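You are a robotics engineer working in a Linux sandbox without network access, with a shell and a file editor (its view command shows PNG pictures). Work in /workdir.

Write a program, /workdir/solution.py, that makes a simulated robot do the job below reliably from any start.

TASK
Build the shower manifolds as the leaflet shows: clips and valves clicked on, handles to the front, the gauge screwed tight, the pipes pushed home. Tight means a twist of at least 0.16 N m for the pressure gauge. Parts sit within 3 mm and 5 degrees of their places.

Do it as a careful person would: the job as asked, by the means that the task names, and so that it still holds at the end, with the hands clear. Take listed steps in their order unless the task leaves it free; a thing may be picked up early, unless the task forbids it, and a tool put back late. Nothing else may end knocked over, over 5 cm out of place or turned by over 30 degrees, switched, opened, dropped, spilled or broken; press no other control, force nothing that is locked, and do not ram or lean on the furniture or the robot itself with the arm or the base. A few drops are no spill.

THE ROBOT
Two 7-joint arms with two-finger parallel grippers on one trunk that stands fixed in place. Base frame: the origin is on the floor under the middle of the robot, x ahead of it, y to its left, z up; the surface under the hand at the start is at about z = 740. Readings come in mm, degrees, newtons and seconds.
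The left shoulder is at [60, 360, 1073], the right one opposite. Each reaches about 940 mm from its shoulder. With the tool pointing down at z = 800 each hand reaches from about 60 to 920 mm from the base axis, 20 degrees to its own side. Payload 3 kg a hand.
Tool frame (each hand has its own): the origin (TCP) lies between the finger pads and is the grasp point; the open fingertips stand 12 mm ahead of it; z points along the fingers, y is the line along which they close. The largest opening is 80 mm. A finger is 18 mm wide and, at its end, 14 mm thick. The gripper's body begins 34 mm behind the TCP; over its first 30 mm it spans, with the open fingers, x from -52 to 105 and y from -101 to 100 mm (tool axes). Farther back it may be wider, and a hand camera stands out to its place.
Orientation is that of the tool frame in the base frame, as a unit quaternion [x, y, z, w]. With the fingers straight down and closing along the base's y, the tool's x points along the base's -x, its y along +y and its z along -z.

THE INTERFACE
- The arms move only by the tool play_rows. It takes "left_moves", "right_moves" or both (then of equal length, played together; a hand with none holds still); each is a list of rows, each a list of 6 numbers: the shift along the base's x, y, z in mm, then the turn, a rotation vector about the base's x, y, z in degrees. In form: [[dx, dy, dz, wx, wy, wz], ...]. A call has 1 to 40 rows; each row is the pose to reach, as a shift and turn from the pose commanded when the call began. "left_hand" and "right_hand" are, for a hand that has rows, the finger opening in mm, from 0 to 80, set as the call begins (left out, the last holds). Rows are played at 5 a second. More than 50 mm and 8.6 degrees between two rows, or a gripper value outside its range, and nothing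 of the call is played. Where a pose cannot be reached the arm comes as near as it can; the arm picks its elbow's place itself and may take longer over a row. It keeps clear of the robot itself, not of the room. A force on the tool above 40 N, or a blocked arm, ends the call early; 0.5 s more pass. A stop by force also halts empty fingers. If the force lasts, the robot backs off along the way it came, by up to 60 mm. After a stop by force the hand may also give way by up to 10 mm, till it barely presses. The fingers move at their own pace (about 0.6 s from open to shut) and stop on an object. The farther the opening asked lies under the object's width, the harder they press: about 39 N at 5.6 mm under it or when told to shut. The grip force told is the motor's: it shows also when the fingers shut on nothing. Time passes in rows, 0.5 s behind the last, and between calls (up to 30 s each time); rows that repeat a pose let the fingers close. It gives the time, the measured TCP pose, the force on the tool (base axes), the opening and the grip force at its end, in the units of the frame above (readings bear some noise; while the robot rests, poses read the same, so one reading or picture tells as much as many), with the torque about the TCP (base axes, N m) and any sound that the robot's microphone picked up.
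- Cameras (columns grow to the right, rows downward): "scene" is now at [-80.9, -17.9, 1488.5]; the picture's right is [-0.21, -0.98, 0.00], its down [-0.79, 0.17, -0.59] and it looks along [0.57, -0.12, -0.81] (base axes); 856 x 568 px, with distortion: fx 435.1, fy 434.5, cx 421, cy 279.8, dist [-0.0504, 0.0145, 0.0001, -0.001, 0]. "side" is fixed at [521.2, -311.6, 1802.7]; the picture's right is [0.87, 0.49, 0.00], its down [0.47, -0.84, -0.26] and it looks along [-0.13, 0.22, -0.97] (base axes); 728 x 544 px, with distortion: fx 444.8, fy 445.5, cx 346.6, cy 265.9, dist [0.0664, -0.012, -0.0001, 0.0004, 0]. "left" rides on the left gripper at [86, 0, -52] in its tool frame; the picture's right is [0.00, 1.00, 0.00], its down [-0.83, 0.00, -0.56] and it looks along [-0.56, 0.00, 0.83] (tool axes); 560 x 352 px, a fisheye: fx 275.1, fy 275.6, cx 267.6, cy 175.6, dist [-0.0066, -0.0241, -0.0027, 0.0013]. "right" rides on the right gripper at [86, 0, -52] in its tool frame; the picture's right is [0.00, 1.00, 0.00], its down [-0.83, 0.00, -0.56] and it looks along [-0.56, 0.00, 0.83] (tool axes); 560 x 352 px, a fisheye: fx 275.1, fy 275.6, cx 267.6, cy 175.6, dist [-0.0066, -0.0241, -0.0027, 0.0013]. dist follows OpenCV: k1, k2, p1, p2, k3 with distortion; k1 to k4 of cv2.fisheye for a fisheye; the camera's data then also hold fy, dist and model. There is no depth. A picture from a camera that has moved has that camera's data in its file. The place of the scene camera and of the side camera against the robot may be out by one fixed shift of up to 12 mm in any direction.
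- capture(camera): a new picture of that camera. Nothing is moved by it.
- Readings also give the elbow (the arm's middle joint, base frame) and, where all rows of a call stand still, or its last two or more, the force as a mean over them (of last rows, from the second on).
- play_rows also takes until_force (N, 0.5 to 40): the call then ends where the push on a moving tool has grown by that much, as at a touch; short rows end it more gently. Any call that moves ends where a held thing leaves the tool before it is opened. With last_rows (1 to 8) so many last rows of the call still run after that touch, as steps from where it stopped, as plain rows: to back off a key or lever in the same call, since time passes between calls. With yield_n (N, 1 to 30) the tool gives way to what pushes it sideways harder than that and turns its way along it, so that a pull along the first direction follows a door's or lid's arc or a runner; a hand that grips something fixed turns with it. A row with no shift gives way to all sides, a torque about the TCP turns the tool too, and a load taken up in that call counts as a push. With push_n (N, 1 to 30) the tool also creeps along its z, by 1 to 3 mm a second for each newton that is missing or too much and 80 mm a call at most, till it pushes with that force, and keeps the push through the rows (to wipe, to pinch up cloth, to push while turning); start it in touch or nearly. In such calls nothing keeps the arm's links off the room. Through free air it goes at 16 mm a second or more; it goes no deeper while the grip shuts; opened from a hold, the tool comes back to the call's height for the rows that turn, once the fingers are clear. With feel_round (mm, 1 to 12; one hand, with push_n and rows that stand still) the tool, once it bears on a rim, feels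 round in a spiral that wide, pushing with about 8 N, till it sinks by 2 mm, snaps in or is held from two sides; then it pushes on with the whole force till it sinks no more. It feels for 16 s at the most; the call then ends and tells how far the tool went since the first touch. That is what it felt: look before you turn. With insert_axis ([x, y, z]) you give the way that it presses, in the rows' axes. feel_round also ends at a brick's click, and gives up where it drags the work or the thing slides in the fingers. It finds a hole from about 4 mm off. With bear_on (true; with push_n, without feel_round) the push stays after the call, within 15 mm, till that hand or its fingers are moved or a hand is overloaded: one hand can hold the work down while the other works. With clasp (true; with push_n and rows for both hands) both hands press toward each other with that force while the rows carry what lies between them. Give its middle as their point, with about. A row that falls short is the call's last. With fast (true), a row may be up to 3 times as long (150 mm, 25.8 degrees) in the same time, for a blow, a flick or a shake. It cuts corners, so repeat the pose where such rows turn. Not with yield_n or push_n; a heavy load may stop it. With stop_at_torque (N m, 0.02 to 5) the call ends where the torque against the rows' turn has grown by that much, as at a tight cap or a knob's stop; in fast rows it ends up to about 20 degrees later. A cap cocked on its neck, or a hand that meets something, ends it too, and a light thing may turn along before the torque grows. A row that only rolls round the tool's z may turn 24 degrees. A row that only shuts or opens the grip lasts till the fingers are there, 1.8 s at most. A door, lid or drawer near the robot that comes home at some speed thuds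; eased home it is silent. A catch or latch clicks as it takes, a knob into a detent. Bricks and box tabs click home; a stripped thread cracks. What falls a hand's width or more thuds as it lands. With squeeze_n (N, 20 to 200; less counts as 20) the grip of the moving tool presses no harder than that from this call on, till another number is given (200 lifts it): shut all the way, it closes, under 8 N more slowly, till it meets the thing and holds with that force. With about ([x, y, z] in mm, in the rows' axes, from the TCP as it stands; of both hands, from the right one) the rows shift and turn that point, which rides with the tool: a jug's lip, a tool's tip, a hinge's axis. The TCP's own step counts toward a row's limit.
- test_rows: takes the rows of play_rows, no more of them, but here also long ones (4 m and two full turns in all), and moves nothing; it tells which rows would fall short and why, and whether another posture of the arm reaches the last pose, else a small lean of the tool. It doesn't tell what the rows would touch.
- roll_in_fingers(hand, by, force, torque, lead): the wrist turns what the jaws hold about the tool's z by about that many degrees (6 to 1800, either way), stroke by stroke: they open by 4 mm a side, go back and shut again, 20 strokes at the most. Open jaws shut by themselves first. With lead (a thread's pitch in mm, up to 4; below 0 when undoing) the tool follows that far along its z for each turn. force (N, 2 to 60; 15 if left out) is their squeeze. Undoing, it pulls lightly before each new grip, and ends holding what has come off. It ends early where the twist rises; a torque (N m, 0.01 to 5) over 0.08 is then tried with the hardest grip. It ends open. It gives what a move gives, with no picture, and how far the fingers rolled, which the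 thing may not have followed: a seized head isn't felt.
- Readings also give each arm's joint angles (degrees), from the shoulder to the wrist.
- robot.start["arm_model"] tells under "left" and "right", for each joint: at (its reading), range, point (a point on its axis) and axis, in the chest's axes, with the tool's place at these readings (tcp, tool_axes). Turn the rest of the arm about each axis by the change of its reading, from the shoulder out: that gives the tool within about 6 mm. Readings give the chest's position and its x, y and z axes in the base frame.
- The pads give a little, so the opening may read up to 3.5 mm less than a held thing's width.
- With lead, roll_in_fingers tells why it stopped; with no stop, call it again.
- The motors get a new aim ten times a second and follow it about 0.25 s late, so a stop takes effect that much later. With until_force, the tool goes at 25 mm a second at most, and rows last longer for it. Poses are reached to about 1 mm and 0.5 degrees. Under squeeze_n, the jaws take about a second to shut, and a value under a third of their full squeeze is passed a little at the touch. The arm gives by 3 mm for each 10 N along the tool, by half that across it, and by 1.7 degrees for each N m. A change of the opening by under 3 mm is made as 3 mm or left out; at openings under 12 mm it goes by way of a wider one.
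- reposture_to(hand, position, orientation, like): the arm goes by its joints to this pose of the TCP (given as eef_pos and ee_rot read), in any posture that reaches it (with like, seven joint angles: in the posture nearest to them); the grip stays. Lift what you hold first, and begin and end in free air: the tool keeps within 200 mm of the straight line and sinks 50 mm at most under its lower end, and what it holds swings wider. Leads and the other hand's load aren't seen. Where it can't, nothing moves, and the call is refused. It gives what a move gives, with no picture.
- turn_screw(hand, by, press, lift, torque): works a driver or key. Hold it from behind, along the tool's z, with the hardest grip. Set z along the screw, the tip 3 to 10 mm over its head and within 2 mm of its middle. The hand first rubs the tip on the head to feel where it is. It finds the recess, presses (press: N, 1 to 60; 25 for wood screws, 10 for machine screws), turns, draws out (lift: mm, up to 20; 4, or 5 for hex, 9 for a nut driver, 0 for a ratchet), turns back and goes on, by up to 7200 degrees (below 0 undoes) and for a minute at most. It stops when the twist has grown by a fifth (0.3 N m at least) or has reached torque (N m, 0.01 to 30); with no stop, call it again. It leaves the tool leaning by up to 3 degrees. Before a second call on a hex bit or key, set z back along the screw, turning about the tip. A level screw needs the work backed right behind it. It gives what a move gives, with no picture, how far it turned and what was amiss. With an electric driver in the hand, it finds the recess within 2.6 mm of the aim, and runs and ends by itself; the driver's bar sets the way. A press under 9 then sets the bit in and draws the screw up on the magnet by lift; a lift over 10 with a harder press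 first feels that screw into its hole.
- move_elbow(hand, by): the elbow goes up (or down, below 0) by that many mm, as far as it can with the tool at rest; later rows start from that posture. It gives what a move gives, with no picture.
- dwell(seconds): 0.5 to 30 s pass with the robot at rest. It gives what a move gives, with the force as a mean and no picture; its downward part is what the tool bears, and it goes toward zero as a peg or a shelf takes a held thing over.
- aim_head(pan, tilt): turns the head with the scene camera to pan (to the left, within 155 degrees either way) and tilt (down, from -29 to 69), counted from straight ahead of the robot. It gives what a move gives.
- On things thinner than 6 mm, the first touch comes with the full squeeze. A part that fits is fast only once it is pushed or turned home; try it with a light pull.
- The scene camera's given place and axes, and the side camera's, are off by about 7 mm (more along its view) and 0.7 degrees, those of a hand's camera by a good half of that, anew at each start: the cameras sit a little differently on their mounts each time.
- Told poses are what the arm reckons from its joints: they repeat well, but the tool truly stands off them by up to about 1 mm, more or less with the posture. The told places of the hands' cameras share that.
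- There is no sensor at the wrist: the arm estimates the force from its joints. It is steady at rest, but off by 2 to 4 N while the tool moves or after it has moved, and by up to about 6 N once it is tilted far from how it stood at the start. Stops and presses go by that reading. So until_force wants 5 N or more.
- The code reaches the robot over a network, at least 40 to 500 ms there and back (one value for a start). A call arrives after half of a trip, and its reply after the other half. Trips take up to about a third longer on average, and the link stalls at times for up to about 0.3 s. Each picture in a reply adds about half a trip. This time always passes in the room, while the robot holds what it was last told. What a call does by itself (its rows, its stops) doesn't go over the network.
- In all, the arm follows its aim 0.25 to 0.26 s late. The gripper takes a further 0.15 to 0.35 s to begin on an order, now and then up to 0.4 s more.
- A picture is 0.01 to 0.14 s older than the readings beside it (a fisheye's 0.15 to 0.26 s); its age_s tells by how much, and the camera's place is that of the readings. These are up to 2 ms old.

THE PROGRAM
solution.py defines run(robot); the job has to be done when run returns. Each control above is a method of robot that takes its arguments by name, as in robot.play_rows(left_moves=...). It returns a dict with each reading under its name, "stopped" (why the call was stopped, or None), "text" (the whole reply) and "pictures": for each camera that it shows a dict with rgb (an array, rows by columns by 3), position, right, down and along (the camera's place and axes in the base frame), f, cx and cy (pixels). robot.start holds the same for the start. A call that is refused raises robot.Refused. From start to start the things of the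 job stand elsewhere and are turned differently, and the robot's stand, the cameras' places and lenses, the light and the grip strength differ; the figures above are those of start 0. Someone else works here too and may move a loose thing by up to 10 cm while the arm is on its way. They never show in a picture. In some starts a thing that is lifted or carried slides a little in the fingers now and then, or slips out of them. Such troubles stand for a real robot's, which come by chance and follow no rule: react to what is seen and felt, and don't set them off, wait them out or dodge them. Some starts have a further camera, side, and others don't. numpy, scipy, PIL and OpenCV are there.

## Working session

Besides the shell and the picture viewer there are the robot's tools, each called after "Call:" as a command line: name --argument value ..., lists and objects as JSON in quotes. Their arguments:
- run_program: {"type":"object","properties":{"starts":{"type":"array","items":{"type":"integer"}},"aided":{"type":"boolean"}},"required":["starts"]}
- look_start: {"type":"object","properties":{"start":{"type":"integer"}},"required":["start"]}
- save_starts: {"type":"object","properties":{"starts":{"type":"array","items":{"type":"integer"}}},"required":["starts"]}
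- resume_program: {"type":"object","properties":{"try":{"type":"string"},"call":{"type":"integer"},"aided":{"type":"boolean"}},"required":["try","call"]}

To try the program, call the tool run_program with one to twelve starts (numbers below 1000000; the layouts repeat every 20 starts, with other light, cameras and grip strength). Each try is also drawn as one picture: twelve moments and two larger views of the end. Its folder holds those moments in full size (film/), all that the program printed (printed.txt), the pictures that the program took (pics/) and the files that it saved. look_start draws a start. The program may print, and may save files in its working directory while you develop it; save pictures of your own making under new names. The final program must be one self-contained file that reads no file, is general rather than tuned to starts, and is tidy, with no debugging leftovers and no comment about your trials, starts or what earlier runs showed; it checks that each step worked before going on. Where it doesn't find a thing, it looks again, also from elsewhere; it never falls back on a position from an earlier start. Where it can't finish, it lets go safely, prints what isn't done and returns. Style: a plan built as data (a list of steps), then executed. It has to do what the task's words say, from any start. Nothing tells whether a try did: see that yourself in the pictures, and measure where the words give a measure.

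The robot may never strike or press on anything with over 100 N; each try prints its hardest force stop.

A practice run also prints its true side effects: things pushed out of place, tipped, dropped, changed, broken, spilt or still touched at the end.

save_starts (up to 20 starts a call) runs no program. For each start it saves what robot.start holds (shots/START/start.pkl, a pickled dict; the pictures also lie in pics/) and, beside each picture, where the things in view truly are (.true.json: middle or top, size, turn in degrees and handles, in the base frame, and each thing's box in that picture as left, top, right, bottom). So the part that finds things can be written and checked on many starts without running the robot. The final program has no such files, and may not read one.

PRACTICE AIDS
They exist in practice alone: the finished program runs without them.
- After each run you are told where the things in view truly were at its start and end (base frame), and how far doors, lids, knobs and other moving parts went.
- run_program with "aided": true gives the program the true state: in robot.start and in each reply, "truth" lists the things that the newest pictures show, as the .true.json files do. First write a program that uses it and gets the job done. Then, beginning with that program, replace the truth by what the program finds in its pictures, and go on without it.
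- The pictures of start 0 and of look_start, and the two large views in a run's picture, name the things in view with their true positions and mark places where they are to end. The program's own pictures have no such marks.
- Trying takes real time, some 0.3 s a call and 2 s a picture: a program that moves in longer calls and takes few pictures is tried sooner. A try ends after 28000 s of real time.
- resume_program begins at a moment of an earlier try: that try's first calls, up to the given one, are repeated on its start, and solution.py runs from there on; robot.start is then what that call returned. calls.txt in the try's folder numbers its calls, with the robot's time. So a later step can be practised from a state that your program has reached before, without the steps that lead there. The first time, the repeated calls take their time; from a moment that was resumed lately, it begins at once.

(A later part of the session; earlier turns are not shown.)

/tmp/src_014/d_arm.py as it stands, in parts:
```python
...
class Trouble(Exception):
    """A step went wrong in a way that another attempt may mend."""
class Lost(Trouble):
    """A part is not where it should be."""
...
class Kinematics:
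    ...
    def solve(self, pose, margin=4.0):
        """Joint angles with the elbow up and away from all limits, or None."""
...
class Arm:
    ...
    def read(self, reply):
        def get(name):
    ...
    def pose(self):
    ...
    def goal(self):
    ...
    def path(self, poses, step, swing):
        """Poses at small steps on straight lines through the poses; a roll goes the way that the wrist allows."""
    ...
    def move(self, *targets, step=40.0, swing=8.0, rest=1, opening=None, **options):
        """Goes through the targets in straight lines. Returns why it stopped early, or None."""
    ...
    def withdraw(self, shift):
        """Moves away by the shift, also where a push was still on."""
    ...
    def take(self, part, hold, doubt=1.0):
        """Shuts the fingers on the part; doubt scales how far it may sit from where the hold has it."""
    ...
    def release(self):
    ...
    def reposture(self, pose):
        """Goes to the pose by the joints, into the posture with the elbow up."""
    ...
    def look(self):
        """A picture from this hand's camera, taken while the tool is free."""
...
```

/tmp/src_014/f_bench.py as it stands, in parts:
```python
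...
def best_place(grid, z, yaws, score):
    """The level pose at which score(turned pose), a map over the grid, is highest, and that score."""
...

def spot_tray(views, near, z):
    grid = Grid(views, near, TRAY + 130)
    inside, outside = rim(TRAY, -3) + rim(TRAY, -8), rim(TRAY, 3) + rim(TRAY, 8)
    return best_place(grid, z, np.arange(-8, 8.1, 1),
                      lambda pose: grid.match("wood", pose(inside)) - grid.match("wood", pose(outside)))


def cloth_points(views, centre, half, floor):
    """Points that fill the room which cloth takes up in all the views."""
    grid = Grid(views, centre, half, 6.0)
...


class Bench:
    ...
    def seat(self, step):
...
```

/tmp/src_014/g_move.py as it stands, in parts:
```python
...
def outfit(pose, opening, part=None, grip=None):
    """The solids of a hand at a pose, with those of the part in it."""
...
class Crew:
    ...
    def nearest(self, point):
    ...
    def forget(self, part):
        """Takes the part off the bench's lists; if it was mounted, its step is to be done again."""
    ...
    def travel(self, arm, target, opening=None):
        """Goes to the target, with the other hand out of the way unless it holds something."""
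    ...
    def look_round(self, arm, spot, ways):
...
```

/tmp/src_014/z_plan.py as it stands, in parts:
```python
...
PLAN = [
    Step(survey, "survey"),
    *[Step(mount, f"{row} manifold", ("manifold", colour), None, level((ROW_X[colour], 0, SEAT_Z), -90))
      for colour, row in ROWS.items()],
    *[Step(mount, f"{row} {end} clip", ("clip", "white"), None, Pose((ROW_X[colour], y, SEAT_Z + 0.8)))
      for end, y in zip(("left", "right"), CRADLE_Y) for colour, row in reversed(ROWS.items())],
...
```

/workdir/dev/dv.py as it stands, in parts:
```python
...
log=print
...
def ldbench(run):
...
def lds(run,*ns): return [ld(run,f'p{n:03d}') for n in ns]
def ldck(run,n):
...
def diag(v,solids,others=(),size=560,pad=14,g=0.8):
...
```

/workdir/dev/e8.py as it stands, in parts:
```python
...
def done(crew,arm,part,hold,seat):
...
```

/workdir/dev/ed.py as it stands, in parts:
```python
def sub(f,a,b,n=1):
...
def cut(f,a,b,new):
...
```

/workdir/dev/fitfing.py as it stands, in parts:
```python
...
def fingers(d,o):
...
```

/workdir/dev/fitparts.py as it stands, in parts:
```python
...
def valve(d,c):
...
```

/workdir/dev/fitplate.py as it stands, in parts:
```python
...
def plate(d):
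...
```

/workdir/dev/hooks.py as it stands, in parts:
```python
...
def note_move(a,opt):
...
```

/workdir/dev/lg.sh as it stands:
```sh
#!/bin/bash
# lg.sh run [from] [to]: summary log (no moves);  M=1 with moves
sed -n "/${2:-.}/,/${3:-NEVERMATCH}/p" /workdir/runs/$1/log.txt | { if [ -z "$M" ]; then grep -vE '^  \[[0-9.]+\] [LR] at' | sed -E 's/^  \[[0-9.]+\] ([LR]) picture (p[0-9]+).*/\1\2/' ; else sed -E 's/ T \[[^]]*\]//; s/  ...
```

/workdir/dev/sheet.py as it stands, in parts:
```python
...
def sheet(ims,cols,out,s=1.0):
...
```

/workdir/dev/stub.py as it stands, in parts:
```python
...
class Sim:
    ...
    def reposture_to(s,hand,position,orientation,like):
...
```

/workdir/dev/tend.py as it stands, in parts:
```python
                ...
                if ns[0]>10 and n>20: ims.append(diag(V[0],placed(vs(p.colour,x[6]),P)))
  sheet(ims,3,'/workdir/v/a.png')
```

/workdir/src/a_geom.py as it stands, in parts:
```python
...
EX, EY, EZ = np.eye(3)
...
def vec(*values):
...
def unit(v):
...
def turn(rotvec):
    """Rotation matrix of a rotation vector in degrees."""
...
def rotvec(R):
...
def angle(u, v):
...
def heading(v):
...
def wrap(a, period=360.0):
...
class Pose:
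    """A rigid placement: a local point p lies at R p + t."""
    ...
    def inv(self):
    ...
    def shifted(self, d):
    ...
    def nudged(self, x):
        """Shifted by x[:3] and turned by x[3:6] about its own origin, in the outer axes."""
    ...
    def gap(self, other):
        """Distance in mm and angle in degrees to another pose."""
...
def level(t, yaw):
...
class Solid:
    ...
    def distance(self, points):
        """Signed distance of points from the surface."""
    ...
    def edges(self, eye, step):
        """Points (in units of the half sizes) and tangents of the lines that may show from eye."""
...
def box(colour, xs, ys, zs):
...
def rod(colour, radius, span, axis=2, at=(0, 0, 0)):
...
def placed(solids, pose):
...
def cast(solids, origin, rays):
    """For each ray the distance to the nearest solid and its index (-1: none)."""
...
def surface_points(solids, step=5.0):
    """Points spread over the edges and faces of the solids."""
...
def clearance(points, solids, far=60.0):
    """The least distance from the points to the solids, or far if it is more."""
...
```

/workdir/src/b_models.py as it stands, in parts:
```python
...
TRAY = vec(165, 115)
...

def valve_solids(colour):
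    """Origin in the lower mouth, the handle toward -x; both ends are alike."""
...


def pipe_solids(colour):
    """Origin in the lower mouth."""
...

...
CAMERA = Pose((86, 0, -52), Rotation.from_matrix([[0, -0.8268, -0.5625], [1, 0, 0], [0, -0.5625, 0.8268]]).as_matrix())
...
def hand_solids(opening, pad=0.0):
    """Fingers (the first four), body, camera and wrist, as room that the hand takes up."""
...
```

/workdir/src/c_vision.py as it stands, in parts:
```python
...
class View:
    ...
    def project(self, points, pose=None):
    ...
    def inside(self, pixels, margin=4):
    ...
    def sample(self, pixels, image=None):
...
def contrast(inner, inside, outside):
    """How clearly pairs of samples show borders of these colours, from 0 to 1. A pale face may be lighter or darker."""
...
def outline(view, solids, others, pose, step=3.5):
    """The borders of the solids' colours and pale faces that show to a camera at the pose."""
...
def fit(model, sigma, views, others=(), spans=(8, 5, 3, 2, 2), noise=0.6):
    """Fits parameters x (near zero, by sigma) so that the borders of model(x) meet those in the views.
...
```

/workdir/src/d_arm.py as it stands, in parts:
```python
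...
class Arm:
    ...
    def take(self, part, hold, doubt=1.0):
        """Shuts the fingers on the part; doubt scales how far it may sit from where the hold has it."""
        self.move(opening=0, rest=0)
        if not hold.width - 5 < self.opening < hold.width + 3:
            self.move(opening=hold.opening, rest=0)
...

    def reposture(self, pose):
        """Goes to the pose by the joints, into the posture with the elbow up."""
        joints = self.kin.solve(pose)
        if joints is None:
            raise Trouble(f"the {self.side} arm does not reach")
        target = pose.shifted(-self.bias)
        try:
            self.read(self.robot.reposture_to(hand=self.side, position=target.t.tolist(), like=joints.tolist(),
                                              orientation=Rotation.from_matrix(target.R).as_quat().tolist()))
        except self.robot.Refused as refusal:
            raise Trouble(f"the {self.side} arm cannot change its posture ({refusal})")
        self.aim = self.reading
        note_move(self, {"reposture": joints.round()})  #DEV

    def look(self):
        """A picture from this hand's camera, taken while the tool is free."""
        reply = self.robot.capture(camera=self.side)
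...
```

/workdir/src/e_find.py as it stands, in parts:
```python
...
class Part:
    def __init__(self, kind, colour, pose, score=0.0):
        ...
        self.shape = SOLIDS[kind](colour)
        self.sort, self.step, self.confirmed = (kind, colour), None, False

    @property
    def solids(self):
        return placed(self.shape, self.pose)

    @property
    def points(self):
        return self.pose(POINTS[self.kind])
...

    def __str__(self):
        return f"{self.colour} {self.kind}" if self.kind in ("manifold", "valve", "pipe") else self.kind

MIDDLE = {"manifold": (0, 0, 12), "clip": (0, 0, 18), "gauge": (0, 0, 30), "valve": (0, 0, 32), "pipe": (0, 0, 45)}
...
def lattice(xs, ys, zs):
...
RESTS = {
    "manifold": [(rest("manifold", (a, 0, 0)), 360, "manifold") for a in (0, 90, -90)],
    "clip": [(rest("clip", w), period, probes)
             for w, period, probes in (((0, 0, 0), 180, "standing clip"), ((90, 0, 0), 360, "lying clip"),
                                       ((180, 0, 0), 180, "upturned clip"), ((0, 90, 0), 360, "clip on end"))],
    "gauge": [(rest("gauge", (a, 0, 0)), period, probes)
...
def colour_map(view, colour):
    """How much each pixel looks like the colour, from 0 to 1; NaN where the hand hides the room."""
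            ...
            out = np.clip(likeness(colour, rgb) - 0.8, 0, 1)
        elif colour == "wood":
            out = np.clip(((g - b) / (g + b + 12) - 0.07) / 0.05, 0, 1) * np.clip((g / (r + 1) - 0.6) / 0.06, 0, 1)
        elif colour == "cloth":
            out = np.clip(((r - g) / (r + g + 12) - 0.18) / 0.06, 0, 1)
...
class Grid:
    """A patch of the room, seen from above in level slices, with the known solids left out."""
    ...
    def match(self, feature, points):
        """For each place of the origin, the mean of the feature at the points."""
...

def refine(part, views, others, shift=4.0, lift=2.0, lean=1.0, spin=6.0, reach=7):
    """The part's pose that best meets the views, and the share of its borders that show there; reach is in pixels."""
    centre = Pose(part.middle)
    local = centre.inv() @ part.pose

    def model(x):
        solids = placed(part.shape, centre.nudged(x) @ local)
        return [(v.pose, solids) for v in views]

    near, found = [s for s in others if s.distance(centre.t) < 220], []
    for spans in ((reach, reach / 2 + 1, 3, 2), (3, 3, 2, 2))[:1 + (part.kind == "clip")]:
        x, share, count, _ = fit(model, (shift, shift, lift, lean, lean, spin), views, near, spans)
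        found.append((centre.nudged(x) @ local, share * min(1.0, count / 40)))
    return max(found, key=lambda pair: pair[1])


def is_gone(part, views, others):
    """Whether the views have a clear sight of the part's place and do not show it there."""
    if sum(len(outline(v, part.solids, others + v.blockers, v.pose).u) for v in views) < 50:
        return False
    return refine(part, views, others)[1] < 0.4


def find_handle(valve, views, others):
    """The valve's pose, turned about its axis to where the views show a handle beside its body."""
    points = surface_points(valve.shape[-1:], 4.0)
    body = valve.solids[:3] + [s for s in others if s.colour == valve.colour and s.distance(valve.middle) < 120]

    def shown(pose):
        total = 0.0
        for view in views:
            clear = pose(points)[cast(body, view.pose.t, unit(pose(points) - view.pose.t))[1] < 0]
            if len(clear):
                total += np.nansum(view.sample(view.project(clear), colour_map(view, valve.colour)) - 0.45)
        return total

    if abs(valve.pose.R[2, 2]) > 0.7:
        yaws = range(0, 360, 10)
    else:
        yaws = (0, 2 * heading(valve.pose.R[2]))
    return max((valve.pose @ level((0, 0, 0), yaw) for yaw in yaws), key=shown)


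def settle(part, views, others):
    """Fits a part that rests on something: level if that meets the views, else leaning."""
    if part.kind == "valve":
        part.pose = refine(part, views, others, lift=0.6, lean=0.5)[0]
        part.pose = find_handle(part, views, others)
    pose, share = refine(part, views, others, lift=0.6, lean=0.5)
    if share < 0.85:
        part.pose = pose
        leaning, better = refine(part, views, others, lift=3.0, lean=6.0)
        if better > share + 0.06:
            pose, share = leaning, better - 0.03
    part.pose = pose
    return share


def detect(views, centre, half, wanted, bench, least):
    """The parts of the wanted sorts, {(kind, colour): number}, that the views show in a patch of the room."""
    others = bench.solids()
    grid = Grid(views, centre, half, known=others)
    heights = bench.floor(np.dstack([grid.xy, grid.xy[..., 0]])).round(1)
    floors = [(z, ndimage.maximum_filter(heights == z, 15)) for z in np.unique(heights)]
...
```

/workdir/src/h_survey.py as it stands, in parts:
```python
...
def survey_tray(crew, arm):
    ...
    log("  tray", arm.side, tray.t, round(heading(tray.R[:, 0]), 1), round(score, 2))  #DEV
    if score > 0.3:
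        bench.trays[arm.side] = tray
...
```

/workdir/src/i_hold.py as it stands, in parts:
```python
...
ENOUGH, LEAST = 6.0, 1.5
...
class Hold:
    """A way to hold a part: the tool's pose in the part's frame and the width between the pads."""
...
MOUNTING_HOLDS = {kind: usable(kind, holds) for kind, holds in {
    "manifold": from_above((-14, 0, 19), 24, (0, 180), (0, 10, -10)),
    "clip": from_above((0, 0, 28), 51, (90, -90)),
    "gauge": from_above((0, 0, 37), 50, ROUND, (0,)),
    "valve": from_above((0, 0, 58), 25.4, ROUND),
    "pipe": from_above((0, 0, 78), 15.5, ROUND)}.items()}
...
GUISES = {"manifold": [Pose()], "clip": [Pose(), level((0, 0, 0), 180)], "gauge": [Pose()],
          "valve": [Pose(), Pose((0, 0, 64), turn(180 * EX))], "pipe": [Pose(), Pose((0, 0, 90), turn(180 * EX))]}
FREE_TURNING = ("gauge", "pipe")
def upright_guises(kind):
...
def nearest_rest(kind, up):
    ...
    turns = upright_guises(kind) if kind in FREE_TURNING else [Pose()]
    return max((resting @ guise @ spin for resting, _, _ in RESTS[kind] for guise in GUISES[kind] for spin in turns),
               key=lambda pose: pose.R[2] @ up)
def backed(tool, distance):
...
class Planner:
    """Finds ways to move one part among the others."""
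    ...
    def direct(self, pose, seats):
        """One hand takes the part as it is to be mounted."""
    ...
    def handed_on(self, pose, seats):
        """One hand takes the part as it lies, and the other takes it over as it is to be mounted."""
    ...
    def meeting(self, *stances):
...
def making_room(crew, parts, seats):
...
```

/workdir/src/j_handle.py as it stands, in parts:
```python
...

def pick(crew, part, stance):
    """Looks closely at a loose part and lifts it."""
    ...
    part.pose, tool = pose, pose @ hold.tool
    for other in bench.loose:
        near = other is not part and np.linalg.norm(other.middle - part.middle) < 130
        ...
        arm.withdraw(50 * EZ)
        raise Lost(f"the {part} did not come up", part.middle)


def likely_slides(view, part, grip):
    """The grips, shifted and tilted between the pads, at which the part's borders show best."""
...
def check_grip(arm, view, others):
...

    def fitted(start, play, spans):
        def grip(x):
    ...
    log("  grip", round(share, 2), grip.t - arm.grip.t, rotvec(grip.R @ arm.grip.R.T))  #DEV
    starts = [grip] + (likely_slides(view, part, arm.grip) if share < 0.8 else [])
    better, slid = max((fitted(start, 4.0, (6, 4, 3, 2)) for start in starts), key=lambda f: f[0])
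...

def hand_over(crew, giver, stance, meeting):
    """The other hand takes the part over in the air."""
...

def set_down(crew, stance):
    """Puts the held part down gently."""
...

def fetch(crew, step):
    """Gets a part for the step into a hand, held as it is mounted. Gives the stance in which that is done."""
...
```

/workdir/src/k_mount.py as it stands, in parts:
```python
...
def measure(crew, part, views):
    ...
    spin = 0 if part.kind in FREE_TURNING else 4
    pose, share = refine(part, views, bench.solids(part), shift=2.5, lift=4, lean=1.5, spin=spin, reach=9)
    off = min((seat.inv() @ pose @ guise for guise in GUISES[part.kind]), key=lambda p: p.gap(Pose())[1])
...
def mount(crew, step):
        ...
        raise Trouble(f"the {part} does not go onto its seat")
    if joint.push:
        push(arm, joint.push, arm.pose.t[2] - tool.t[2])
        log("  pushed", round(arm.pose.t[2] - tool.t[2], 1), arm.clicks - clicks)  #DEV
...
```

```bash
cd /workdir && cat > dev/ttray.py <<'E'
exec(open('/workdir/dev/dv.py').read())
import time
def spot2(views, near, z):
    grid = Grid(views, near, TRAY + 130)
    ends = lattice((-TRAY[0], TRAY[0]), np.arange(-105, 106, 10), [0]); sides = lattice(np.arange(-155, 156, 10), (-TRAY[1], TRAY[1]), [0])
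    return best_place(grid, z, np.arange(-8, 8.1, 1), lambda pose: np.sqrt(grid.match(0, pose(ends)) * grid.match(90, pose(sides))))
for run in ('008_start3','008_start10','014_start24','014_start35','015_start24','015_start27','015_start32','015_start35'):
    b=ldbench(run) if run<'009' else ldck(run,2).bench
    for side,ns,o in (('right',(6,7,8),-1),('left',(14,15,16),1)):
        V=lds(run,*ns); near=b.plate((-10,325*o,0)); t0=time.time()
        a,s=spot_tray(V,near[:2],b.table+12); c,s2=spot2(V,near[:2],b.table+12)
        print(run,side,'old',a.t[:2]-near[:2],round(heading(a.R[:,0])),round(s,2),'new',c.t[:2]-near[:2],round(heading(c.R[:,0])),round(s2,2),round(time.time()-t0,1))
E
python3 dev/ttray.py
```

```text
008_start3 right old [-23.  -3.] 1 0.61 new [-23.  -1.] 1 0.74 0.4
008_start3 left old [ 3. -5.] 0 0.8 new [ 1. -5.] 0 0.89 0.4
008_start10 right old [-17.  -9.] -2 0.63 new [-19.  -9.] -3 0.8 0.4
008_start10 left old [ 13. -13.] 1 0.79 new [ 11. -15.] 1 0.95 0.4
014_start24 right old [-15. -31.] -6 0.55 new [-13. -31.] -5 0.72 0.4
014_start24 left old [ -9. -15.] -1 0.71 new [ -9. -13.] -1 0.91 0.4
014_start35 right old [-9. -1.] 2 0.64 new [-9. -1.] 2 0.78 0.4
014_start35 left old [ -5. -15.] -2 0.75 new [ -7. -15.] -2 0.9 0.4
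015_start24 right old [-13. -31.] -6 0.55 new [-13. -31.] -5 0.74 0.4
015_start24 left old [ -9. -13.] -1 0.72 new [ -9. -13.] -1 0.92 0.4
015_start27 right old [-25. -25.] 1 0.61 new [-25. -25.] 1 0.78 0.4
015_start27 left old [ 11. -13.] 0 0.8 new [ 11. -13.] 0 0.9 0.4
015_start32 right old [ 131. -129.] 0 0.42 new [-13. -35.] 2 0.76 0.4
015_start32 left old [45. -9.] 0 0.72 new [43. -9.] 0 0.84 0.4
015_start35 right old [-9. -1.] 2 0.64 new [-9. -1.] 2 0.75 0.4
015_start35 left old [ -5. -15.] -2 0.75 new [ -5. -15.] -2 0.9 0.4
```

```bash
cd /workdir && python3 - <<'E'
import sys; sys.path.insert(0,'dev')
from ed import *
cut('f_bench.py','def spot_tray','def cloth_points','''def spot_tray(views, near, z):
    """A tray's pose from its four edges."""
    grid = Grid(views, near, TRAY + 130)
    ends = lattice((-TRAY[0], TRAY[0]), range(-105, 106, 10), [0])
    sides = lattice(range(-155, 156, 10), (-TRAY[1], TRAY[1]), [0])
    return best_place(grid, z, range(-10, 11), lambda pose: np.sqrt(grid.match(0, pose(ends)) * grid.match(90, pose(sides))))


''')
cut('e_find.py','        elif colour == "wood":','        elif colour == "cloth":','')
sub('h_survey.py','if score > 0.3:','if score > 0.4:')
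E
cat > dev/tseat.py <<'E'
exec(open('/workdir/dev/dv.py').read())
import re
def steps(run):
    out=[]; 
    for l in open(f'/workdir/runs/{run}/log.txt'):
        if l.startswith('== checkpoint'): ck=int(l.split()[2])
        elif l.startswith('## '): out.append([l[3:].strip(),ck,[]])
        elif (m:=re.search(r'picture p(\d+) off',l)): out[-1][2].append(int(m.group(1)))
    return out
if __name__=='__main__':
  for run in ('015_start24','015_start32','015_start35'):
    S=steps(run); n=[s for s in S if s[0]=='final check'][0]; V=lds(run,*n[2][:3]); T={}
    for v in V:
        for t in v.truth: T[(t['name'],tuple(t['centre']))]=t
    g=lambda k:np.array(sorted([t['centre'] for t in T.values() if k in t['name']],key=lambda c:-c[1]))
    b=ldck(run,n[1]).bench
    print(run,'plate',b.plate.t,'clips',g('clip').mean(0),'blue pipes',g('blue pipe').mean(0),'red pipes',g('red pipe').mean(0)-[0,27.5,0],'man',g('manif').tolist())
    print('   model blue',b.mounted['cold manifold'].pose.t,'red',b.mounted['hot manifold'].pose.t)
E
python3 dev/tseat.py
```

```text
015_start24 plate [500.16  40.98 746.22] clips [500.  40. 777.] blue pipes [445.    38.67 876.  ] red pipes [556.  39. 876.] man [[555.0, 60.0, 784.0], [445.0, 60.0, 784.0]]
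   model blue [445.17  39.89 760.26] red [555.17  40.44 760.18]
015_start32 plate [499.23 -58.89 746.23] clips [500. -59. 777.] blue pipes [445. -61. 876.] red pipes [554.5 -61.  876. ] man [[555.0, -40.0, 784.0], [445.0, -40.0, 784.0]]
   model blue [444.24 -59.91 760.27] red [554.24 -59.67 760.18]
015_start35 plate [551.13 -59.73 746.17] clips [550. -60. 777.] blue pipes [495.33 -61.33 876.33] red pipes [605.  -58.5 876. ] man [[605.0, -38.0, 784.0], [495.0, -40.0, 784.0]]
   model blue [496.16 -60.41 760.26] red [606.16 -60.77 760.07]
```

```bash
cd /workdir && cat > /tmp/t.py <<'E'
exec(open('/workdir/dev/tseat.py').read().split("if __name__")[0])
ims=[]
for run,nm in (('015_start32','cold manifold'),):
    S=steps(run); s=[s for s in S if s[0]==nm][0]; print(s)
    b=ldck(run,s[1]+1).bench; p=b.mounted[nm]; b0=ldck(run,s[1]).bench; q=[x for x in b0.loose if x.sort==p.sort][0]
    V=lds(run,*s[2])
    P,sh=refine(q,V[:1],b0.solids(q),3,.4,.4,3); ims.append(diag(V[0],placed(q.shape,P),b0.solids(q),size=830))
    g=MOUNTING_HOLDS['manifold'][0].tool.inv(); 
    best=max(((fit(lambda x:[(V[1].pose,placed(p.shape,V[1].tool@h.tool.inv().nudged(x)))],(2,.2,2,.2,1,.4),[V[1]]),h) for h in MOUNTING_HOLDS['manifold']),key=lambda f:f[0][1])
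    print(best[0][:3]); ims.append(diag(V[1],placed(p.shape,V[1].tool@best[1].tool.inv().nudged(best[0][0])),size=830))
    P,sh=refine(p,V[2:3],b.solids(p),2.5,4,1.5,4); ims.append(diag(V[2],placed(p.shape,P),b.solids(p),size=830))
    v=lds(run,S[S.index(s)+1][2][-1])[0]; P,sh=refine(p,[v],b.solids(p),2.5,4,1.5,4); ims.append(diag(v,placed(p.shape,P),b.solids(p),size=830))
sheet(ims,2,'/workdir/v/a.png')
E
python3 /tmp/t.py
```

```text
['cold manifold', 3, [23, 24, 25, 26, 27]]
(array([ 0.34,  0.02, -0.29,  0.16, -0.32, -0.08]), 0.8, 175)
```

View /workdir/v/a.png

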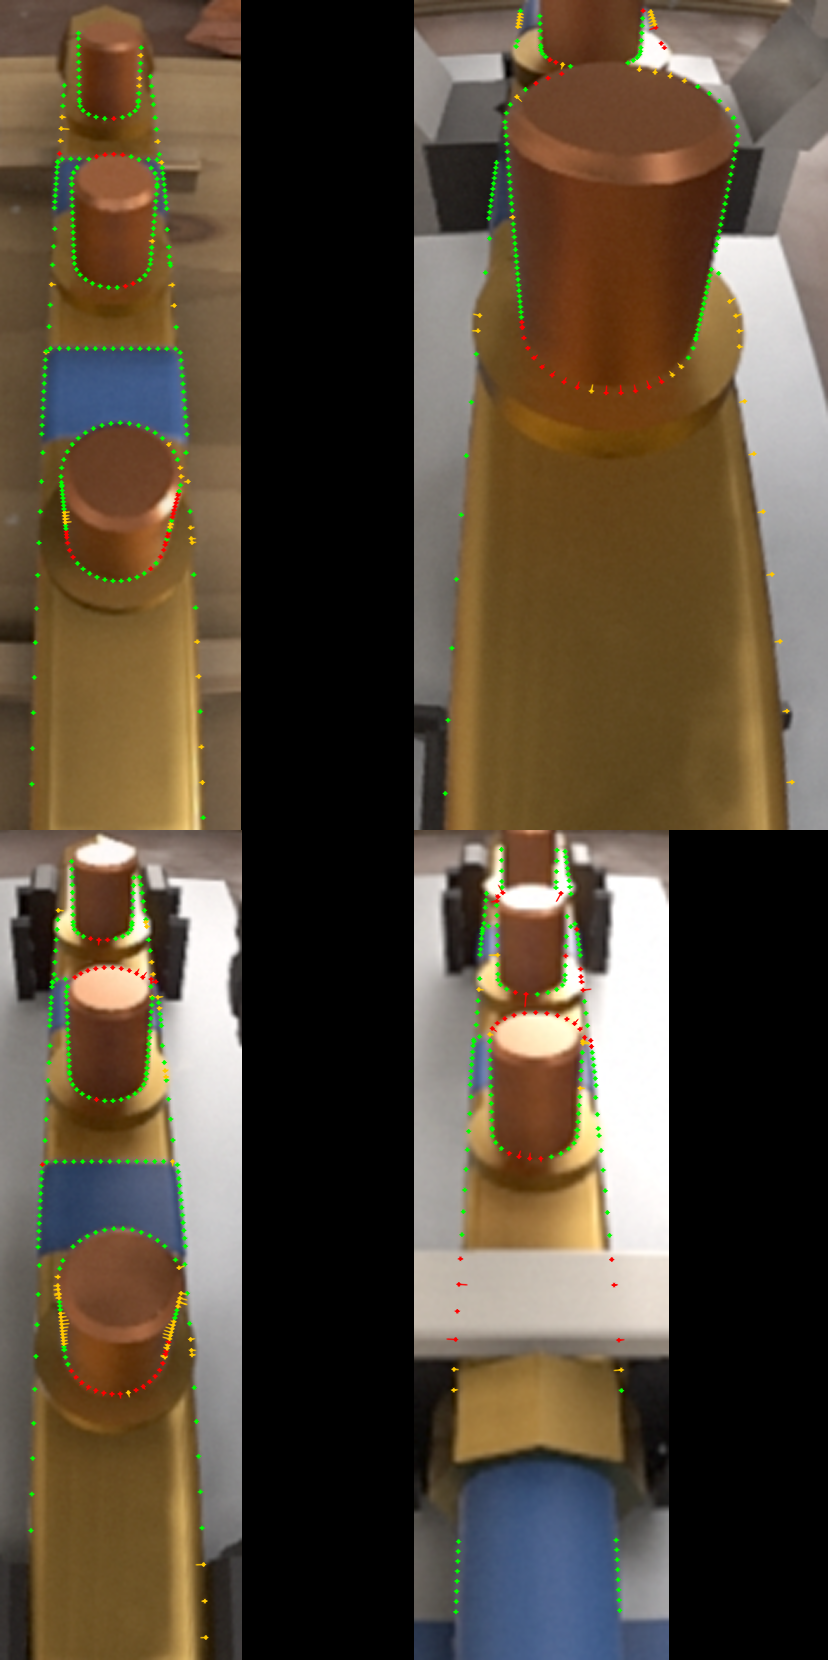

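```bash
cd /workdir && for r in 24 32 35; do echo $r; dev/lg.sh 015_start$r | grep -E 'sits (hot|cold) manif'; done; cat > /tmp/t.py <<'E'
exec(open('/workdir/dev/tseat.py').read().split("if __name__")[0])
def log(*a): pass
class C: pass
for run in ('015_start24','015_start32','015_start35'):
    S=steps(run); n=[s for s in S if s[0]=='final check'][0]; crew=ldck(run,n[1]); V=lds(run,*n[2][:3])
    for nm in ('hot manifold','cold manifold'):
        p=crew.bench.mounted[nm]; print(run,nm,[ (measure(crew,p,W)[0].t.round(1).tolist()) for W in (V,V[:1],V[1:2],V[2:])])
    # calibration views see the bare plate; valve steps see the manifold from the front
    for s in S:
        if s[0] in('gauge','red valve 1','blue valve 1') and len(s[2])==3:
            crew=ldck(run,s[1]+1); p=crew.bench.mounted['cold manifold' if 'blue' in s[0] else 'hot manifold']; o,sh=measure(crew,p,lds(run,s[2][-1])); print('   ',s[0],o.t,round(sh,2))
E
python3 /tmp/t.py
```

```text
24
 sits hot manifold 0.71 [0.7 0.3 -0.6] [-0.1 -0.1 0]
 sits cold manifold 0.8 [1 0.2 -0.2] [-0.1 -0.2 -0.2]
 sits hot manifold 0.86 [0.5 1 -1.2] [1.3 0.4 0.3]
 sits cold manifold 0.93 [1.1 0.9 -0.3] [1.9 0.2 0.1]
32
 sits hot manifold 0.75 [1 0.1 -0.6] [-0.4 -0.6 0.1]
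 sits cold manifold 0.74 [1.9 -0.1 -1] [-0.2 -0.5 -0.3]
 sits cold manifold 0.77 [0.8 0.7 -0.3] [1.1 0.2 0]
 sits hot manifold 0.82 [1.3 0.9 -0.8] [1 0.1 0.2]
 sits cold manifold 0.87 [1.1 0.4 -0.9] [1.8 0.5 0.2]
35
 sits hot manifold 0.8 [1.2 0.1 -0.7] [0.1 -0.3 0.1]
 sits cold manifold 0.84 [0.5 0.1 -0.6] [0 -0.4 -0.2]
 sits hot manifold 0.84 [-1.2 0.9 -0.9] [1.4 0.2 0.2]
 sits cold manifold 0.9 [0.7 0.3 -0.7] [1.2 0.4 -0.1]
015_start24 hot manifold [[0.5, 1.0, -1.2], [0.3, 0.8, -0.0], [1.0, 0.9, -1.2], [0.6, 0.7, -0.3]]
015_start24 cold manifold [[1.1, 0.9, -0.3], [0.6, 0.5, -1.1], [0.8, -0.0, -0.8], [0.7, 1.1, -0.7]]
    gauge [-0.06 -0.38 -0.74] 0.76
    red valve 1 [ 0.36  0.04 -0.12] 0.74
015_start32 hot manifold [[1.3, 0.9, -0.8], [1.3, 0.8, -0.3], [1.0, 0.7, -0.7], [1.7, 1.0, -1.1]]
015_start32 cold manifold [[1.1, 0.4, -0.9], [0.9, 0.4, -1.4], [1.3, -0.3, 0.1], [1.5, 0.6, -1.0]]
    gauge [-0.74  0.54 -1.9 ] 0.87
    red valve 1 [1.3  0.32 0.02] 0.74
    blue valve 1 [0.71 0.06 0.01] 0.78
015_start35 hot manifold [[-1.2, 0.9, -0.9], [-1.3, 0.9, -0.5], [-0.3, 0.2, 0.7], [-0.0, 1.7, -2.7]]
015_start35 cold manifold [[0.7, 0.3, -0.7], [0.6, 0.4, -1.3], [0.9, -0.2, -0.1], [1.1, 0.6, -0.6]]
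    gauge [-0.58 -0.45  0.34] 0.78
    blue valve 1 [ 0.08  0.48 -0.12] 0.76
```

```bash
cd /workdir && cat > /tmp/t.py <<'E'
exec(open('/workdir/dev/tseat.py').read().split("if __name__")[0])
for run in ('015_start35','015_start32','015_start24','015_start27'):
    last={}
    for s in steps(run)[1:]:
        for n in s[2]:
            for t in rd(f'/workdir/runs/{run}/p{n:03d}.pkl')['truth']:
                if 'manif' in t['name'] and last.get(t['name'])!=t['centre'] and 783<t['centre'][2]<786 and abs(t['yaw']+90)<5:
                    print(run,s[0],n,t['name'],t['centre'],t['yaw']); last[t['name']]=t['centre']
E
python3 /tmp/t.py; M=1 W=190 dev/lg.sh 015_start35 '## gauge' '## red valve 1' | tail -22
```

```text
015_start35 hot manifold 22 hot manifold [605.0, -39.0, 784.0] -90.0
015_start35 cold manifold 25 cold manifold [495.0, -39.0, 784.0] -90.0
015_start35 gauge 46 hot manifold [605.0, -38.0, 784.0] -90.0
015_start35 blue valve 3 75 cold manifold [495.0, -40.0, 784.0] -90.0
015_start32 hot manifold 22 hot manifold [555.0, -39.0, 784.0] -90.0
015_start32 cold manifold 25 cold manifold [445.0, -40.0, 784.0] -90.0
015_start32 gauge 44 hot manifold [554.0, -40.0, 784.0] -90.0
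015_start32 gauge 44 cold manifold [445.0, -39.0, 784.0] -90.0
015_start32 blue valve 1 65 cold manifold [444.0, -39.0, 784.0] -90.0
015_start32 blue valve 2 68 cold manifold [444.0, -40.0, 784.0] -90.0
015_start32 red pipe 2 79 hot manifold [555.0, -40.0, 784.0] -90.0
015_start32 blue pipe 2 85 cold manifold [445.0, -40.0, 784.0] -90.0
015_start24 hot manifold 22 hot manifold [555.0, 61.0, 784.0] -90.0
015_start24 cold manifold 25 cold manifold [445.0, 60.0, 784.0] -90.0
015_start24 red valve 2 59 hot manifold [555.0, 60.0, 784.0] -90.0
015_start27 hot manifold 23 hot manifold [505.0, -89.0, 784.0] -90.0
015_start27 cold manifold 26 cold manifold [395.0, -90.0, 784.0] -90.0
 pick gauge 0.96 [0.2 0.2 0] [0 0 0] hold [0 0 37] [90 -155.9 0] 0
 [311.8] R at [523.1 -470.5 788.4] ypr [-0.1 0 59.7] err [0.7 0.1 -0.6] F [0.3 -0.5 1.5] op 64.3 g 0.1 q [108 -37 -129 136 -59 33 -32] {'until_force': 9} 
 [313.7] R at [522.9 -470.6 788.5] ypr [-0.1 0 59.7] err [0.5 0 -0.5] F [0.3 0.3 1.4] op 49.2 g 36.2 q [108 -37 -129 136 -59 33 -33] {'right_hand': 0.0} 
 [315.4] R at [522.5 -470.5 820.2] ypr [-0.1 0 59.7] err [0.1 0.1 -0.8] F [-0.8 0.6 -3.8] op 49.2 g 36.2 q [103 -33 -122 138 -53 35 -36] 
 [319.7] R at [606.5 -115.5 859.1] ypr [0.1 -0.1 30] err [0.1 0.3 0] F [0 0.2 -1.8] op 49.2 g 35.9 q [152 -43 -124 114 -48 50 24] 
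 [319.7] R picture p045
 grip 0.8 [0 0 -0.3] [0 0 0]
 loose 0.8 [0.1 0 -0.4] [0 0 0]
 base 0.76 205 [0.6 0.7 0 0.1]
 [323.5] R at [607.4 -115.4 832.4] ypr [0.1 -0.2 30] err [0.4 -0.3 15.7] F [-0.8 -0.4 1.7] op 49.2 g 36.0 q [152 -48 -124 113 -53 50 27] {'until_force': 7} stopped in row 12 (right hand): FO
 touch 6.7
 [325.7] R at [607 -116.6 832.3] ypr [-0.1 -0.1 -70.5] err [-0.4 -1.2 -0.1] F [-2.5 -1.5 1.9] op 49.2 g 35.8 q [162 -39 -137 114 -40 43 120] {'push_n': 6} ['right hand out of reach, approach
 [391.2] R at [606.9 -113.8 828] ypr [-0.6 -0.7 -50.9] err [0 0 0] F [-1.9 -0.7 0.3] op 74.4 g 0.1 q [151 -50 -122 112 -58 52 110] roll ['fingers rolled: 880.0', 'strokes: 6']
 [450.9] R at [606.1 -114.2 826.3] ypr [-0.7 1.5 137.4] err [0 0 0] F [-0.4 0.6 0.3] op 74.9 g 0.0 q [142 -67 -108 110 -74 67 -72] roll the twist at the wrist rose to the torque asked for ['
 [465.3] R at [606.8 -114.7 826.7] ypr [-0.6 1 128.8] err [0 0 0] F [-0.8 -0.3 -1.3] op 73.7 g 0.1 q [142 -66 -109 111 -73 66 -64] roll the twist at the wrist rose to the torque asked for ['
 [466.8] R at [606.8 -114.7 826.6] ypr [-0.6 1 128.8] err [0 0 -0.1] F [-0.7 -0.4 -1.4] op 62.6 g 0.1 q [142 -67 -109 111 -73 66 -64] {'right_hand': 63.0} 
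 [468.4] R at [606.1 -114.6 871] ypr [-0.6 1 128.8] err [-0.7 0.1 -0.6] F [-1.2 0.7 -1.6] op 62.6 g 0.0 q [140 -64 -104 111 -70 69 -65] 
 [468.4] R picture p046
 base 0.78 73 [-0.1 1.7 0.1 0]
 sits gauge 0.83 [-0.2 -0.3 0] [0 -0.1 0]
== checkpoint 9 call 198 picture 46 real 832 cpu 21
## red valve 1
```

```bash
cd /workdir && cp -r src /tmp/src_015 && python3 - <<'E'
import sys; sys.path.insert(0,'dev')
from ed import *
cut('b_models.py','def valve_solids','def pipe_solids','''def valve_solids(colour, waist=31.0):
    """Origin in the lower mouth, the handle toward -x. The brass waist lies a little nearer to the lower end."""
    return [rod(colour, 12.75, (0.1, waist - 11)), rod(colour, 12.75, (waist + 11, 63.9)),
            rod("brass", 11.4, (waist - 11, waist + 11)), rod("brass", 3, (-18, -10), 0, (0, 0, waist)),
            box(colour, (-27, -17), (-4.25, 4.25), (waist - 16.2, waist + 16.2))]


END_FOR_END = Pose((0, 0, 64), turn(180 * EX))


''')
sub('e_find.py','self.sort, self.step, self.confirmed = (kind, colour), None, False','self.sort, self.step, self.confirmed, self.examined = (kind, colour), None, False, False')
sub('e_find.py','''    def __str__(self):
        return f"{self.colour}''','''    @property
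    def lying(self):
        return abs(self.pose.R[2, 2]) < 0.7

    def __str__(self):
        return f"{self.colour}''')
cut('e_find.py','def refine','def is_gone','''def refine(part, views, others, shift=4.0, lift=2.0, lean=1.0, spin=6.0, reach=7):
    """The part's pose that best meets the views, and the share of its borders that show there; reach is in pixels."""
    centre = Pose(part.middle)
    local = centre.inv() @ part.pose

    def moved(x):
        return centre.nudged(x) @ local @ level((0, 0, 0), x[6])

    def model(x):
        solids = placed(part.shape, moved(x))
        return [(v.pose, solids) for v in views]

    near, found = [s for s in others if s.distance(centre.t) < 220], []
    sigma = (shift, shift, lift, lean, lean, spin, 5.0 if part.kind == "valve" and part.lying else 0)
    for spans in ((reach, reach / 2 + 1, 3, 2), (3, 3, 2, 2))[:1 + (part.kind == "clip")]:
        x, share, count, _ = fit(model, sigma, views, near, spans)
        found.append((moved(x), share * min(1.0, count / 40)))
    return max(found, key=lambda pair: pair[1])


''')
cut('e_find.py','def find_handle','def detect','''def find_handle(valve, views, others):
    """The valve's pose, turned about its axis if the views show its handle clearly better elsewhere."""
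    points = surface_points(valve.shape[-1:], 4.0)
    body = valve.solids[:3] + [s for s in others if s.colour == valve.colour and s.distance(valve.middle) < 220]

    def shown(yaw):
        total, handle = 0.0 if yaw else 10.0, (valve.pose @ level((0, 0, 0), yaw))(points)
        for view in views:
            rays = unit(handle - view.pose.t)
            clear = cast(body, view.pose.t, rays)[1] < 0
            clear &= cast(near, view.pose.t, rays)[0] > np.linalg.norm(handle - view.pose.t, axis=1)
            if clear.any():
                total += np.nansum(view.sample(view.project(handle[clear]), colour_map(view, valve.colour)) - 0.45)
        return total

    near = [s for s in others if s.colour != "hand" and s.distance(valve.middle) < 120]
    return valve.pose @ level((0, 0, 0), max(range(0, 360, 10), key=shown))


def locate(part, views, others, **freedom):
    """Like refine, but a valve's handle is looked for all round it."""
    pose, share = refine(part, views, others, **freedom)
    if part.kind == "valve":
        turned = Part(part.kind, part.colour, pose)
        turned.pose = find_handle(turned, views, others)
        if turned.pose.gap(pose)[1] > 1:
            return max((pose, share), refine(turned, views, others, **freedom), key=lambda pair: pair[1])
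    return pose, share


def tell_ends(valve, views, others):
    """The valve's pose, turned end for end if the views show its waist nearer to the other end."""
    centre = Pose(valve.middle)
    local = centre.inv() @ valve.pose

    def model(x):
        solids = placed(valve_solids(valve.colour, 32 + x[6]), centre.nudged(x) @ local)
        return [(v.pose, solids) for v in views]

    x = fit(model, (1.5, 1.5, 1, 1, 1, 1.5, 1.5), views, others, (4, 3, 2, 2))[0]
    log("  waist", round(x[6], 2))  #DEV
    return centre.nudged(x) @ local @ (END_FOR_END if x[6] > 0 else Pose())


def settle(part, views, others):
    """Fits a part that rests on something: level if that meets the views, else leaning."""
    part.pose, share = locate(part, views, others, lift=0.6, lean=0.5)
    if share < 0.85:
        leaning, better = refine(part, views, others, lift=3.0, lean=6.0)
        if better > share + 0.06:
            part.pose, share = leaning, better - 0.03
    return share


''')
sub('i_hold.py','''          "valve": [Pose(), Pose((0, 0, 64), turn(180 * EX))], "pipe"''','''          "valve": [Pose()], "pipe"''')
sub('i_hold.py','''    return max((resting @ guise @ spin for resting, _, _ in RESTS[kind] for guise in GUISES[kind] for spin in turns),''','''    guises = GUISES[kind] + [END_FOR_END] * (kind == "valve")
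    return max((resting @ guise @ spin for resting, _, _ in RESTS[kind] for guise in guises for spin in turns),''')
sub('d_arm.py','''        self.move(opening=0, rest=0)
        if not hold''','''        if self.move(opening=0, rest=0):
            self.move(opening=0, rest=0)
        if not hold''')
cut('d_arm.py','    def reposture','    def look','''    def reposture(self, pose):
        """Goes to the pose by the joints, if it can into the posture with the elbow up."""
        joints, target = self.kin.solve(pose), pose.shifted(-self.bias)
        orientation = Rotation.from_matrix(target.R).as_quat().tolist()
        for posture in ([] if joints is None else [{"like": joints.tolist()}]) + [{}]:
            try:
                self.read(self.robot.reposture_to(hand=self.side, position=target.t.tolist(), orientation=orientation, **posture))
            except self.robot.Refused:
                log("  reposture refused", posture)  #DEV
                continue
            self.aim = self.reading
            note_move(self, {"reposture": posture})  #DEV
            return
        raise Trouble(f"the {self.side} arm cannot change its posture")

''')
# pick / examine
cut('j_handle.py','def pick','    for other in bench.loose:','''def examine(crew, valve):
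    """Looks at a lying valve from close by and square to its axis, to tell its ends apart."""
    arm, others = crew.nearest(valve.middle), crew.bench.solids(valve)
    yaw = wrap(-arm.outward * heading(valve.pose.R[:, 2]) + 60, 180) + 30
    views = crew.look_round(arm, valve.middle, [(175, yaw, tilt) for tilt in (5, 30)])
    valve.examined = True
    if views:
        share = settle(valve, views, others)
        log("  examine", round(share, 2), valve.middle, valve.pose.R[2])  #DEV
        if share < 0.5:
            crew.forget(valve)
            raise Lost(f"the {valve} is not where it was", valve.middle)
        valve.pose = tell_ends(valve, views, others)


def pick(crew, part, stance):
    """Looks closely at a loose part and lifts it. Leaves it and tells so if it is turned otherwise than was thought."""
    (arm, part.pose, hold), bench = stance, crew.bench
    crew.travel(arm, hover(part, part.pose @ hold.tool), opening=hold.opening)
    views = [arm.look()]
    pose, share = locate(part, views, bench.solids(part), shift=3, lift=0.4, lean=0.4, spin=3, reach=8)
    log("  pick", part, round(share, 2), pose(MIDDLE[part.kind]) - part.middle, rotvec(pose.R @ part.pose.R.T), "hold", hold.tool.t, rotvec(hold.tool.R), round(hold.cost))  #DEV
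    if share < (0.4 if part.confirmed else 0.52):
        crew.forget(part)
        raise Lost(f"the {part} is not where it was", part.middle)
    part.pose, tool = pose, pose @ hold.tool
    if pose.gap(stance.pose)[1] > 12:
        return False
''')
sub('j_handle.py','''        raise Lost(f"the {part} did not come up", part.middle)
''','''        raise Lost(f"the {part} did not come up", part.middle)
    return True
''')
cut('j_handle.py','def likely_slides','    def fitted(start','''def likely_slides(view, part, tool, grip, others):
    """The grips, shifted and tilted between the pads of the tool, at which the part's borders show best."""
    steps = np.arange(-15, 15.1, 1.5)
    shifts, found = vec(*[(x, 0, z) for x in steps for z in steps]), []
    for tilt in np.arange(-36, 36.1, 2):
        tilted = Pose(R=turn(tilt * EY)) @ grip
        borders = outline(view, placed(part.shape, tool @ tilted), others + view.blockers, view.pose, step=7)
        if len(borders.u) > 12:
            pixels, across = view.project(borders.points[:, None] + shifts @ tool.R.T), 2.5 * borders.normal[:, None]
            shown = contrast(borders.inner, view.sample(pixels - across), view.sample(pixels + across))
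            score = (shown * view.inside(pixels)).mean(0)
            found.append((score.max(), tilted.shifted(shifts[score.argmax()])))
    return [grip for _, grip in sorted(found, key=lambda pair: -pair[0])[:5]]


def check_grip(arm, view, others):
    """Finds from the picture how the part sits in the fingers, unless it shows end on. Tells whether it has slid."""
    part = arm.part
    if part.kind in ("valve", "pipe") and angle(arm.grip.R[:, 2] * np.sign(arm.grip.R[0, 2]), CAMERA.t) < 35:
        return False

''')
sub('j_handle.py','likely_slides(view, part, arm.grip) if','likely_slides(view, part, view.tool, arm.grip, []) if')
cut('j_handle.py','def hand_over','def set_down','''def watch_grip(holder, view):
    """Finds from the other hand's picture how the part sits in the holder's fingers. Gives the share of it that shows."""
    part, hand = holder.part, placed(hand_solids(holder.opening, 1.5), holder.goal)

    def fitted(grip):
        part.pose = holder.goal @ grip
        return refine(part, [view], hand, shift=2, lift=2, lean=2, spin=2, reach=12)

    pose, share = fitted(holder.grip)
    log("  meet", round(share, 2), part.pose.inv()(pose.t), rotvec(part.pose.R.T @ pose.R))  #DEV
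    for grip in likely_slides(view, part, holder.goal, holder.grip, hand) if share < 0.7 else []:
        slid, better = fitted(grip)
        if better > max(share + 0.05, 0.6):
            pose, share = slid, better
            log("  slid", round(share, 2), (holder.goal.inv() @ pose).t - holder.grip.t, rotvec((holder.goal.inv() @ pose).R @ holder.grip.R.T))  #DEV
    if share > 0.4:
        holder.grip = holder.goal.inv() @ pose
    return share


def hand_over(crew, giver, stance, meeting):
    """The other hand takes the part over in the air."""
    (taker, _, hold), part = stance, giver.part
    crew.travel(giver, meeting @ giver.grip.inv())
    if check_grip(giver, giver.look(), []):
        giver.move(meeting @ giver.grip.inv(), step=15)
    crew.travel(taker, backed(giver.goal @ giver.grip @ hold.tool, 45), opening=hold.opening)
    if watch_grip(giver, taker.look()) < 0.4:
        raise Trouble(f"the {taker.side} hand does not see the {part} in the other")
    part.pose = giver.goal @ giver.grip
    tool, hand = part.pose @ hold.tool, outfit(giver.goal, giver.opening)
    if min(clearance(surface_points(outfit(backed(tool, back), hold.opening)), hand, ENOUGH) for back in (0, 35)) < 0:
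        raise Trouble(f"the {part} has slid too far to be handed over")
    close_in(taker, part, backed(tool, 35), tool)
    taker.take(part, hold, doubt=2.5)
    giver.release()
    giver.withdraw(-60 * giver.goal.R[:, 2])


''')
cut('j_handle.py','def fetch',None,'''def choose_way(crew, parts, seats):
    """The best way to bring one of the parts onto a seat, or None."""
    planners = [Planner(crew, part) for part in parts]
    ways = [way for p in planners if (way := p.direct(p.part.pose, seats))]
    for part in [] if ways else parts:
        if part.kind == "valve" and part.lying and not part.examined:
            examine(crew, part)
    ways = ways or [way for p in planners if (way := p.handed_on(p.part.pose, seats))]
    return min(ways, key=lambda way: way.cost, default=None)


def fetch(crew, step):
    """Gets a part for the step into a hand, held as it is mounted. Gives the stance in which that is done."""
    seats = [crew.bench.seat(step) @ guise for guise in upright_guises(step.sort[0])]
    for _ in range(8):
        parts = [part for part in crew.bench.loose if part.sort == step.sort]
        if not parts:
            raise Lost(f"no part for the {step.name} is in sight", seats[0].t)
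        onward = choose_way(crew, parts, seats)
        way = onward or making_room(crew, parts, seats)
        log("  way", "mount" if onward else "ASIDE", way.part, round(way.cost), way.start.arm.side, way.end.arm.side, way.part.middle, way.end.pose.t, way.meeting and way.meeting.t)  #DEV
        if pick(crew, way.part, way.start):
            if way.meeting:
                hand_over(crew, way.start.arm, way.end, way.meeting)
            if onward:
                return way.end
            set_down(crew, way.end)
    raise Trouble(f"no part for the {step.name} can be got at")


''')
sub('k_mount.py','pose, share = refine(part, views, bench.solids(part), shift=2.5','pose, share = locate(part, views, bench.solids(part), shift=2.5')
cut('k_mount.py','    if joint.push:\n','    tight =','''    sank_freely = arm.pose.t[2] - tool.t[2] < 4
    if joint.push:
        push(arm, joint.push, arm.pose.t[2] - tool.t[2])
        log("  pushed", round(arm.pose.t[2] - tool.t[2], 1), arm.clicks - clicks)  #DEV
    if part.kind == "valve" and sank_freely and arm.clicks == clicks:
        arm.withdraw(40 * EZ)
        arm.grip, arm.hold = arm.grip @ END_FOR_END, Hold(END_FOR_END @ arm.hold.tool, arm.hold.width)
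        raise Trouble(f"the {part} is upside down")
''')
E
cat > /tmp/t.py <<'E'
exec(open('/workdir/dev/tseat.py').read().split("if __name__")[0])
_l=[]
def log(*a): _l.append(a)
def reshape(crew,f):
    for p in crew.bench.parts():
        if p.kind=='valve': p.shape=f(p.colour)
new=valve_solids
def holed(c): return new(c)[:3]+[rod('hole',8.1,(63,63.95))]+new(c)[3:]
for run in ('015_start24','015_start32','015_start35'):
    S=steps(run); fin=[s for s in S if s[0]=='final check'][0]; V=lds(run,*fin[2][:3])
    for s in S:
        if 'pipe' in s[0] and len(s[2])==3:
            crew=ldck(run,s[1]); st=next(x for x in PLAN if x.name==s[0]); v=lds(run,s[2][1])[0]; out=[]
            pipe=placed(pipe_solids(st.sort[1]),crew.bench.seat(st).shifted(33*EZ))
            for f in (new,holed):
                reshape(crew,f); seat,sh=find_seat(crew.bench,st,[v],pipe); out.append((seat.t-crew.bench.seat(st).t,round(sh,2)))
            c2=ldck(run,fin[1]); reshape(c2,new); ref=find_seat(c2.bench,st,V,[])[0]
            print(run[-2:],s[0],'nohole',out[0][0]-(ref.t-c2.bench.seat(st).t),out[0][1],'hole',out[1][0]-(ref.t-c2.bench.seat(st).t),out[1][1])
E
python3 /tmp/t.py
```

```text
24 red pipe 2 nohole [-0.34 -0.14  0.12] 0.89 hole [-0.4  -0.23  0.12] 0.81
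24 blue pipe 1 nohole [-0.22 -0.24  0.11] 1.0 hole [-0.27 -0.23  0.1 ] 0.92
24 blue pipe 2 nohole [ 0.04 -0.04  0.01] 0.97 hole [-0.   -0.08  0.01] 0.87
24 blue pipe 3 nohole [-0.65  0.36 -0.06] 0.94 hole [-0.74  0.34 -0.06] 0.83
32 red pipe 2 nohole [ 0.3  -0.01  0.05] 0.92 hole [ 0.22 -0.11  0.05] 0.85
32 blue pipe 1 nohole [0.26 0.24 0.06] 0.65 hole [0.23 0.23 0.05] 0.64
32 blue pipe 2 nohole [-0.05 -0.02  0.02] 0.99 hole [-0.09 -0.05  0.02] 0.88
32 blue pipe 3 nohole [-0.24 -0.16  0.04] 0.99 hole [-0.28 -0.21  0.02] 0.87
35 red pipe 2 nohole [0.14 0.15 0.01] 0.84 hole [-0.27 -0.04 -0.02] 0.81
35 blue pipe 1 nohole [ 0.68 -0.04 -0.05] 1.0 hole [ 0.65 -0.09 -0.05] 0.86
35 blue pipe 2 nohole [ 0.44 -0.04 -0.13] 0.98 hole [ 0.35 -0.19 -0.16] 0.92
```

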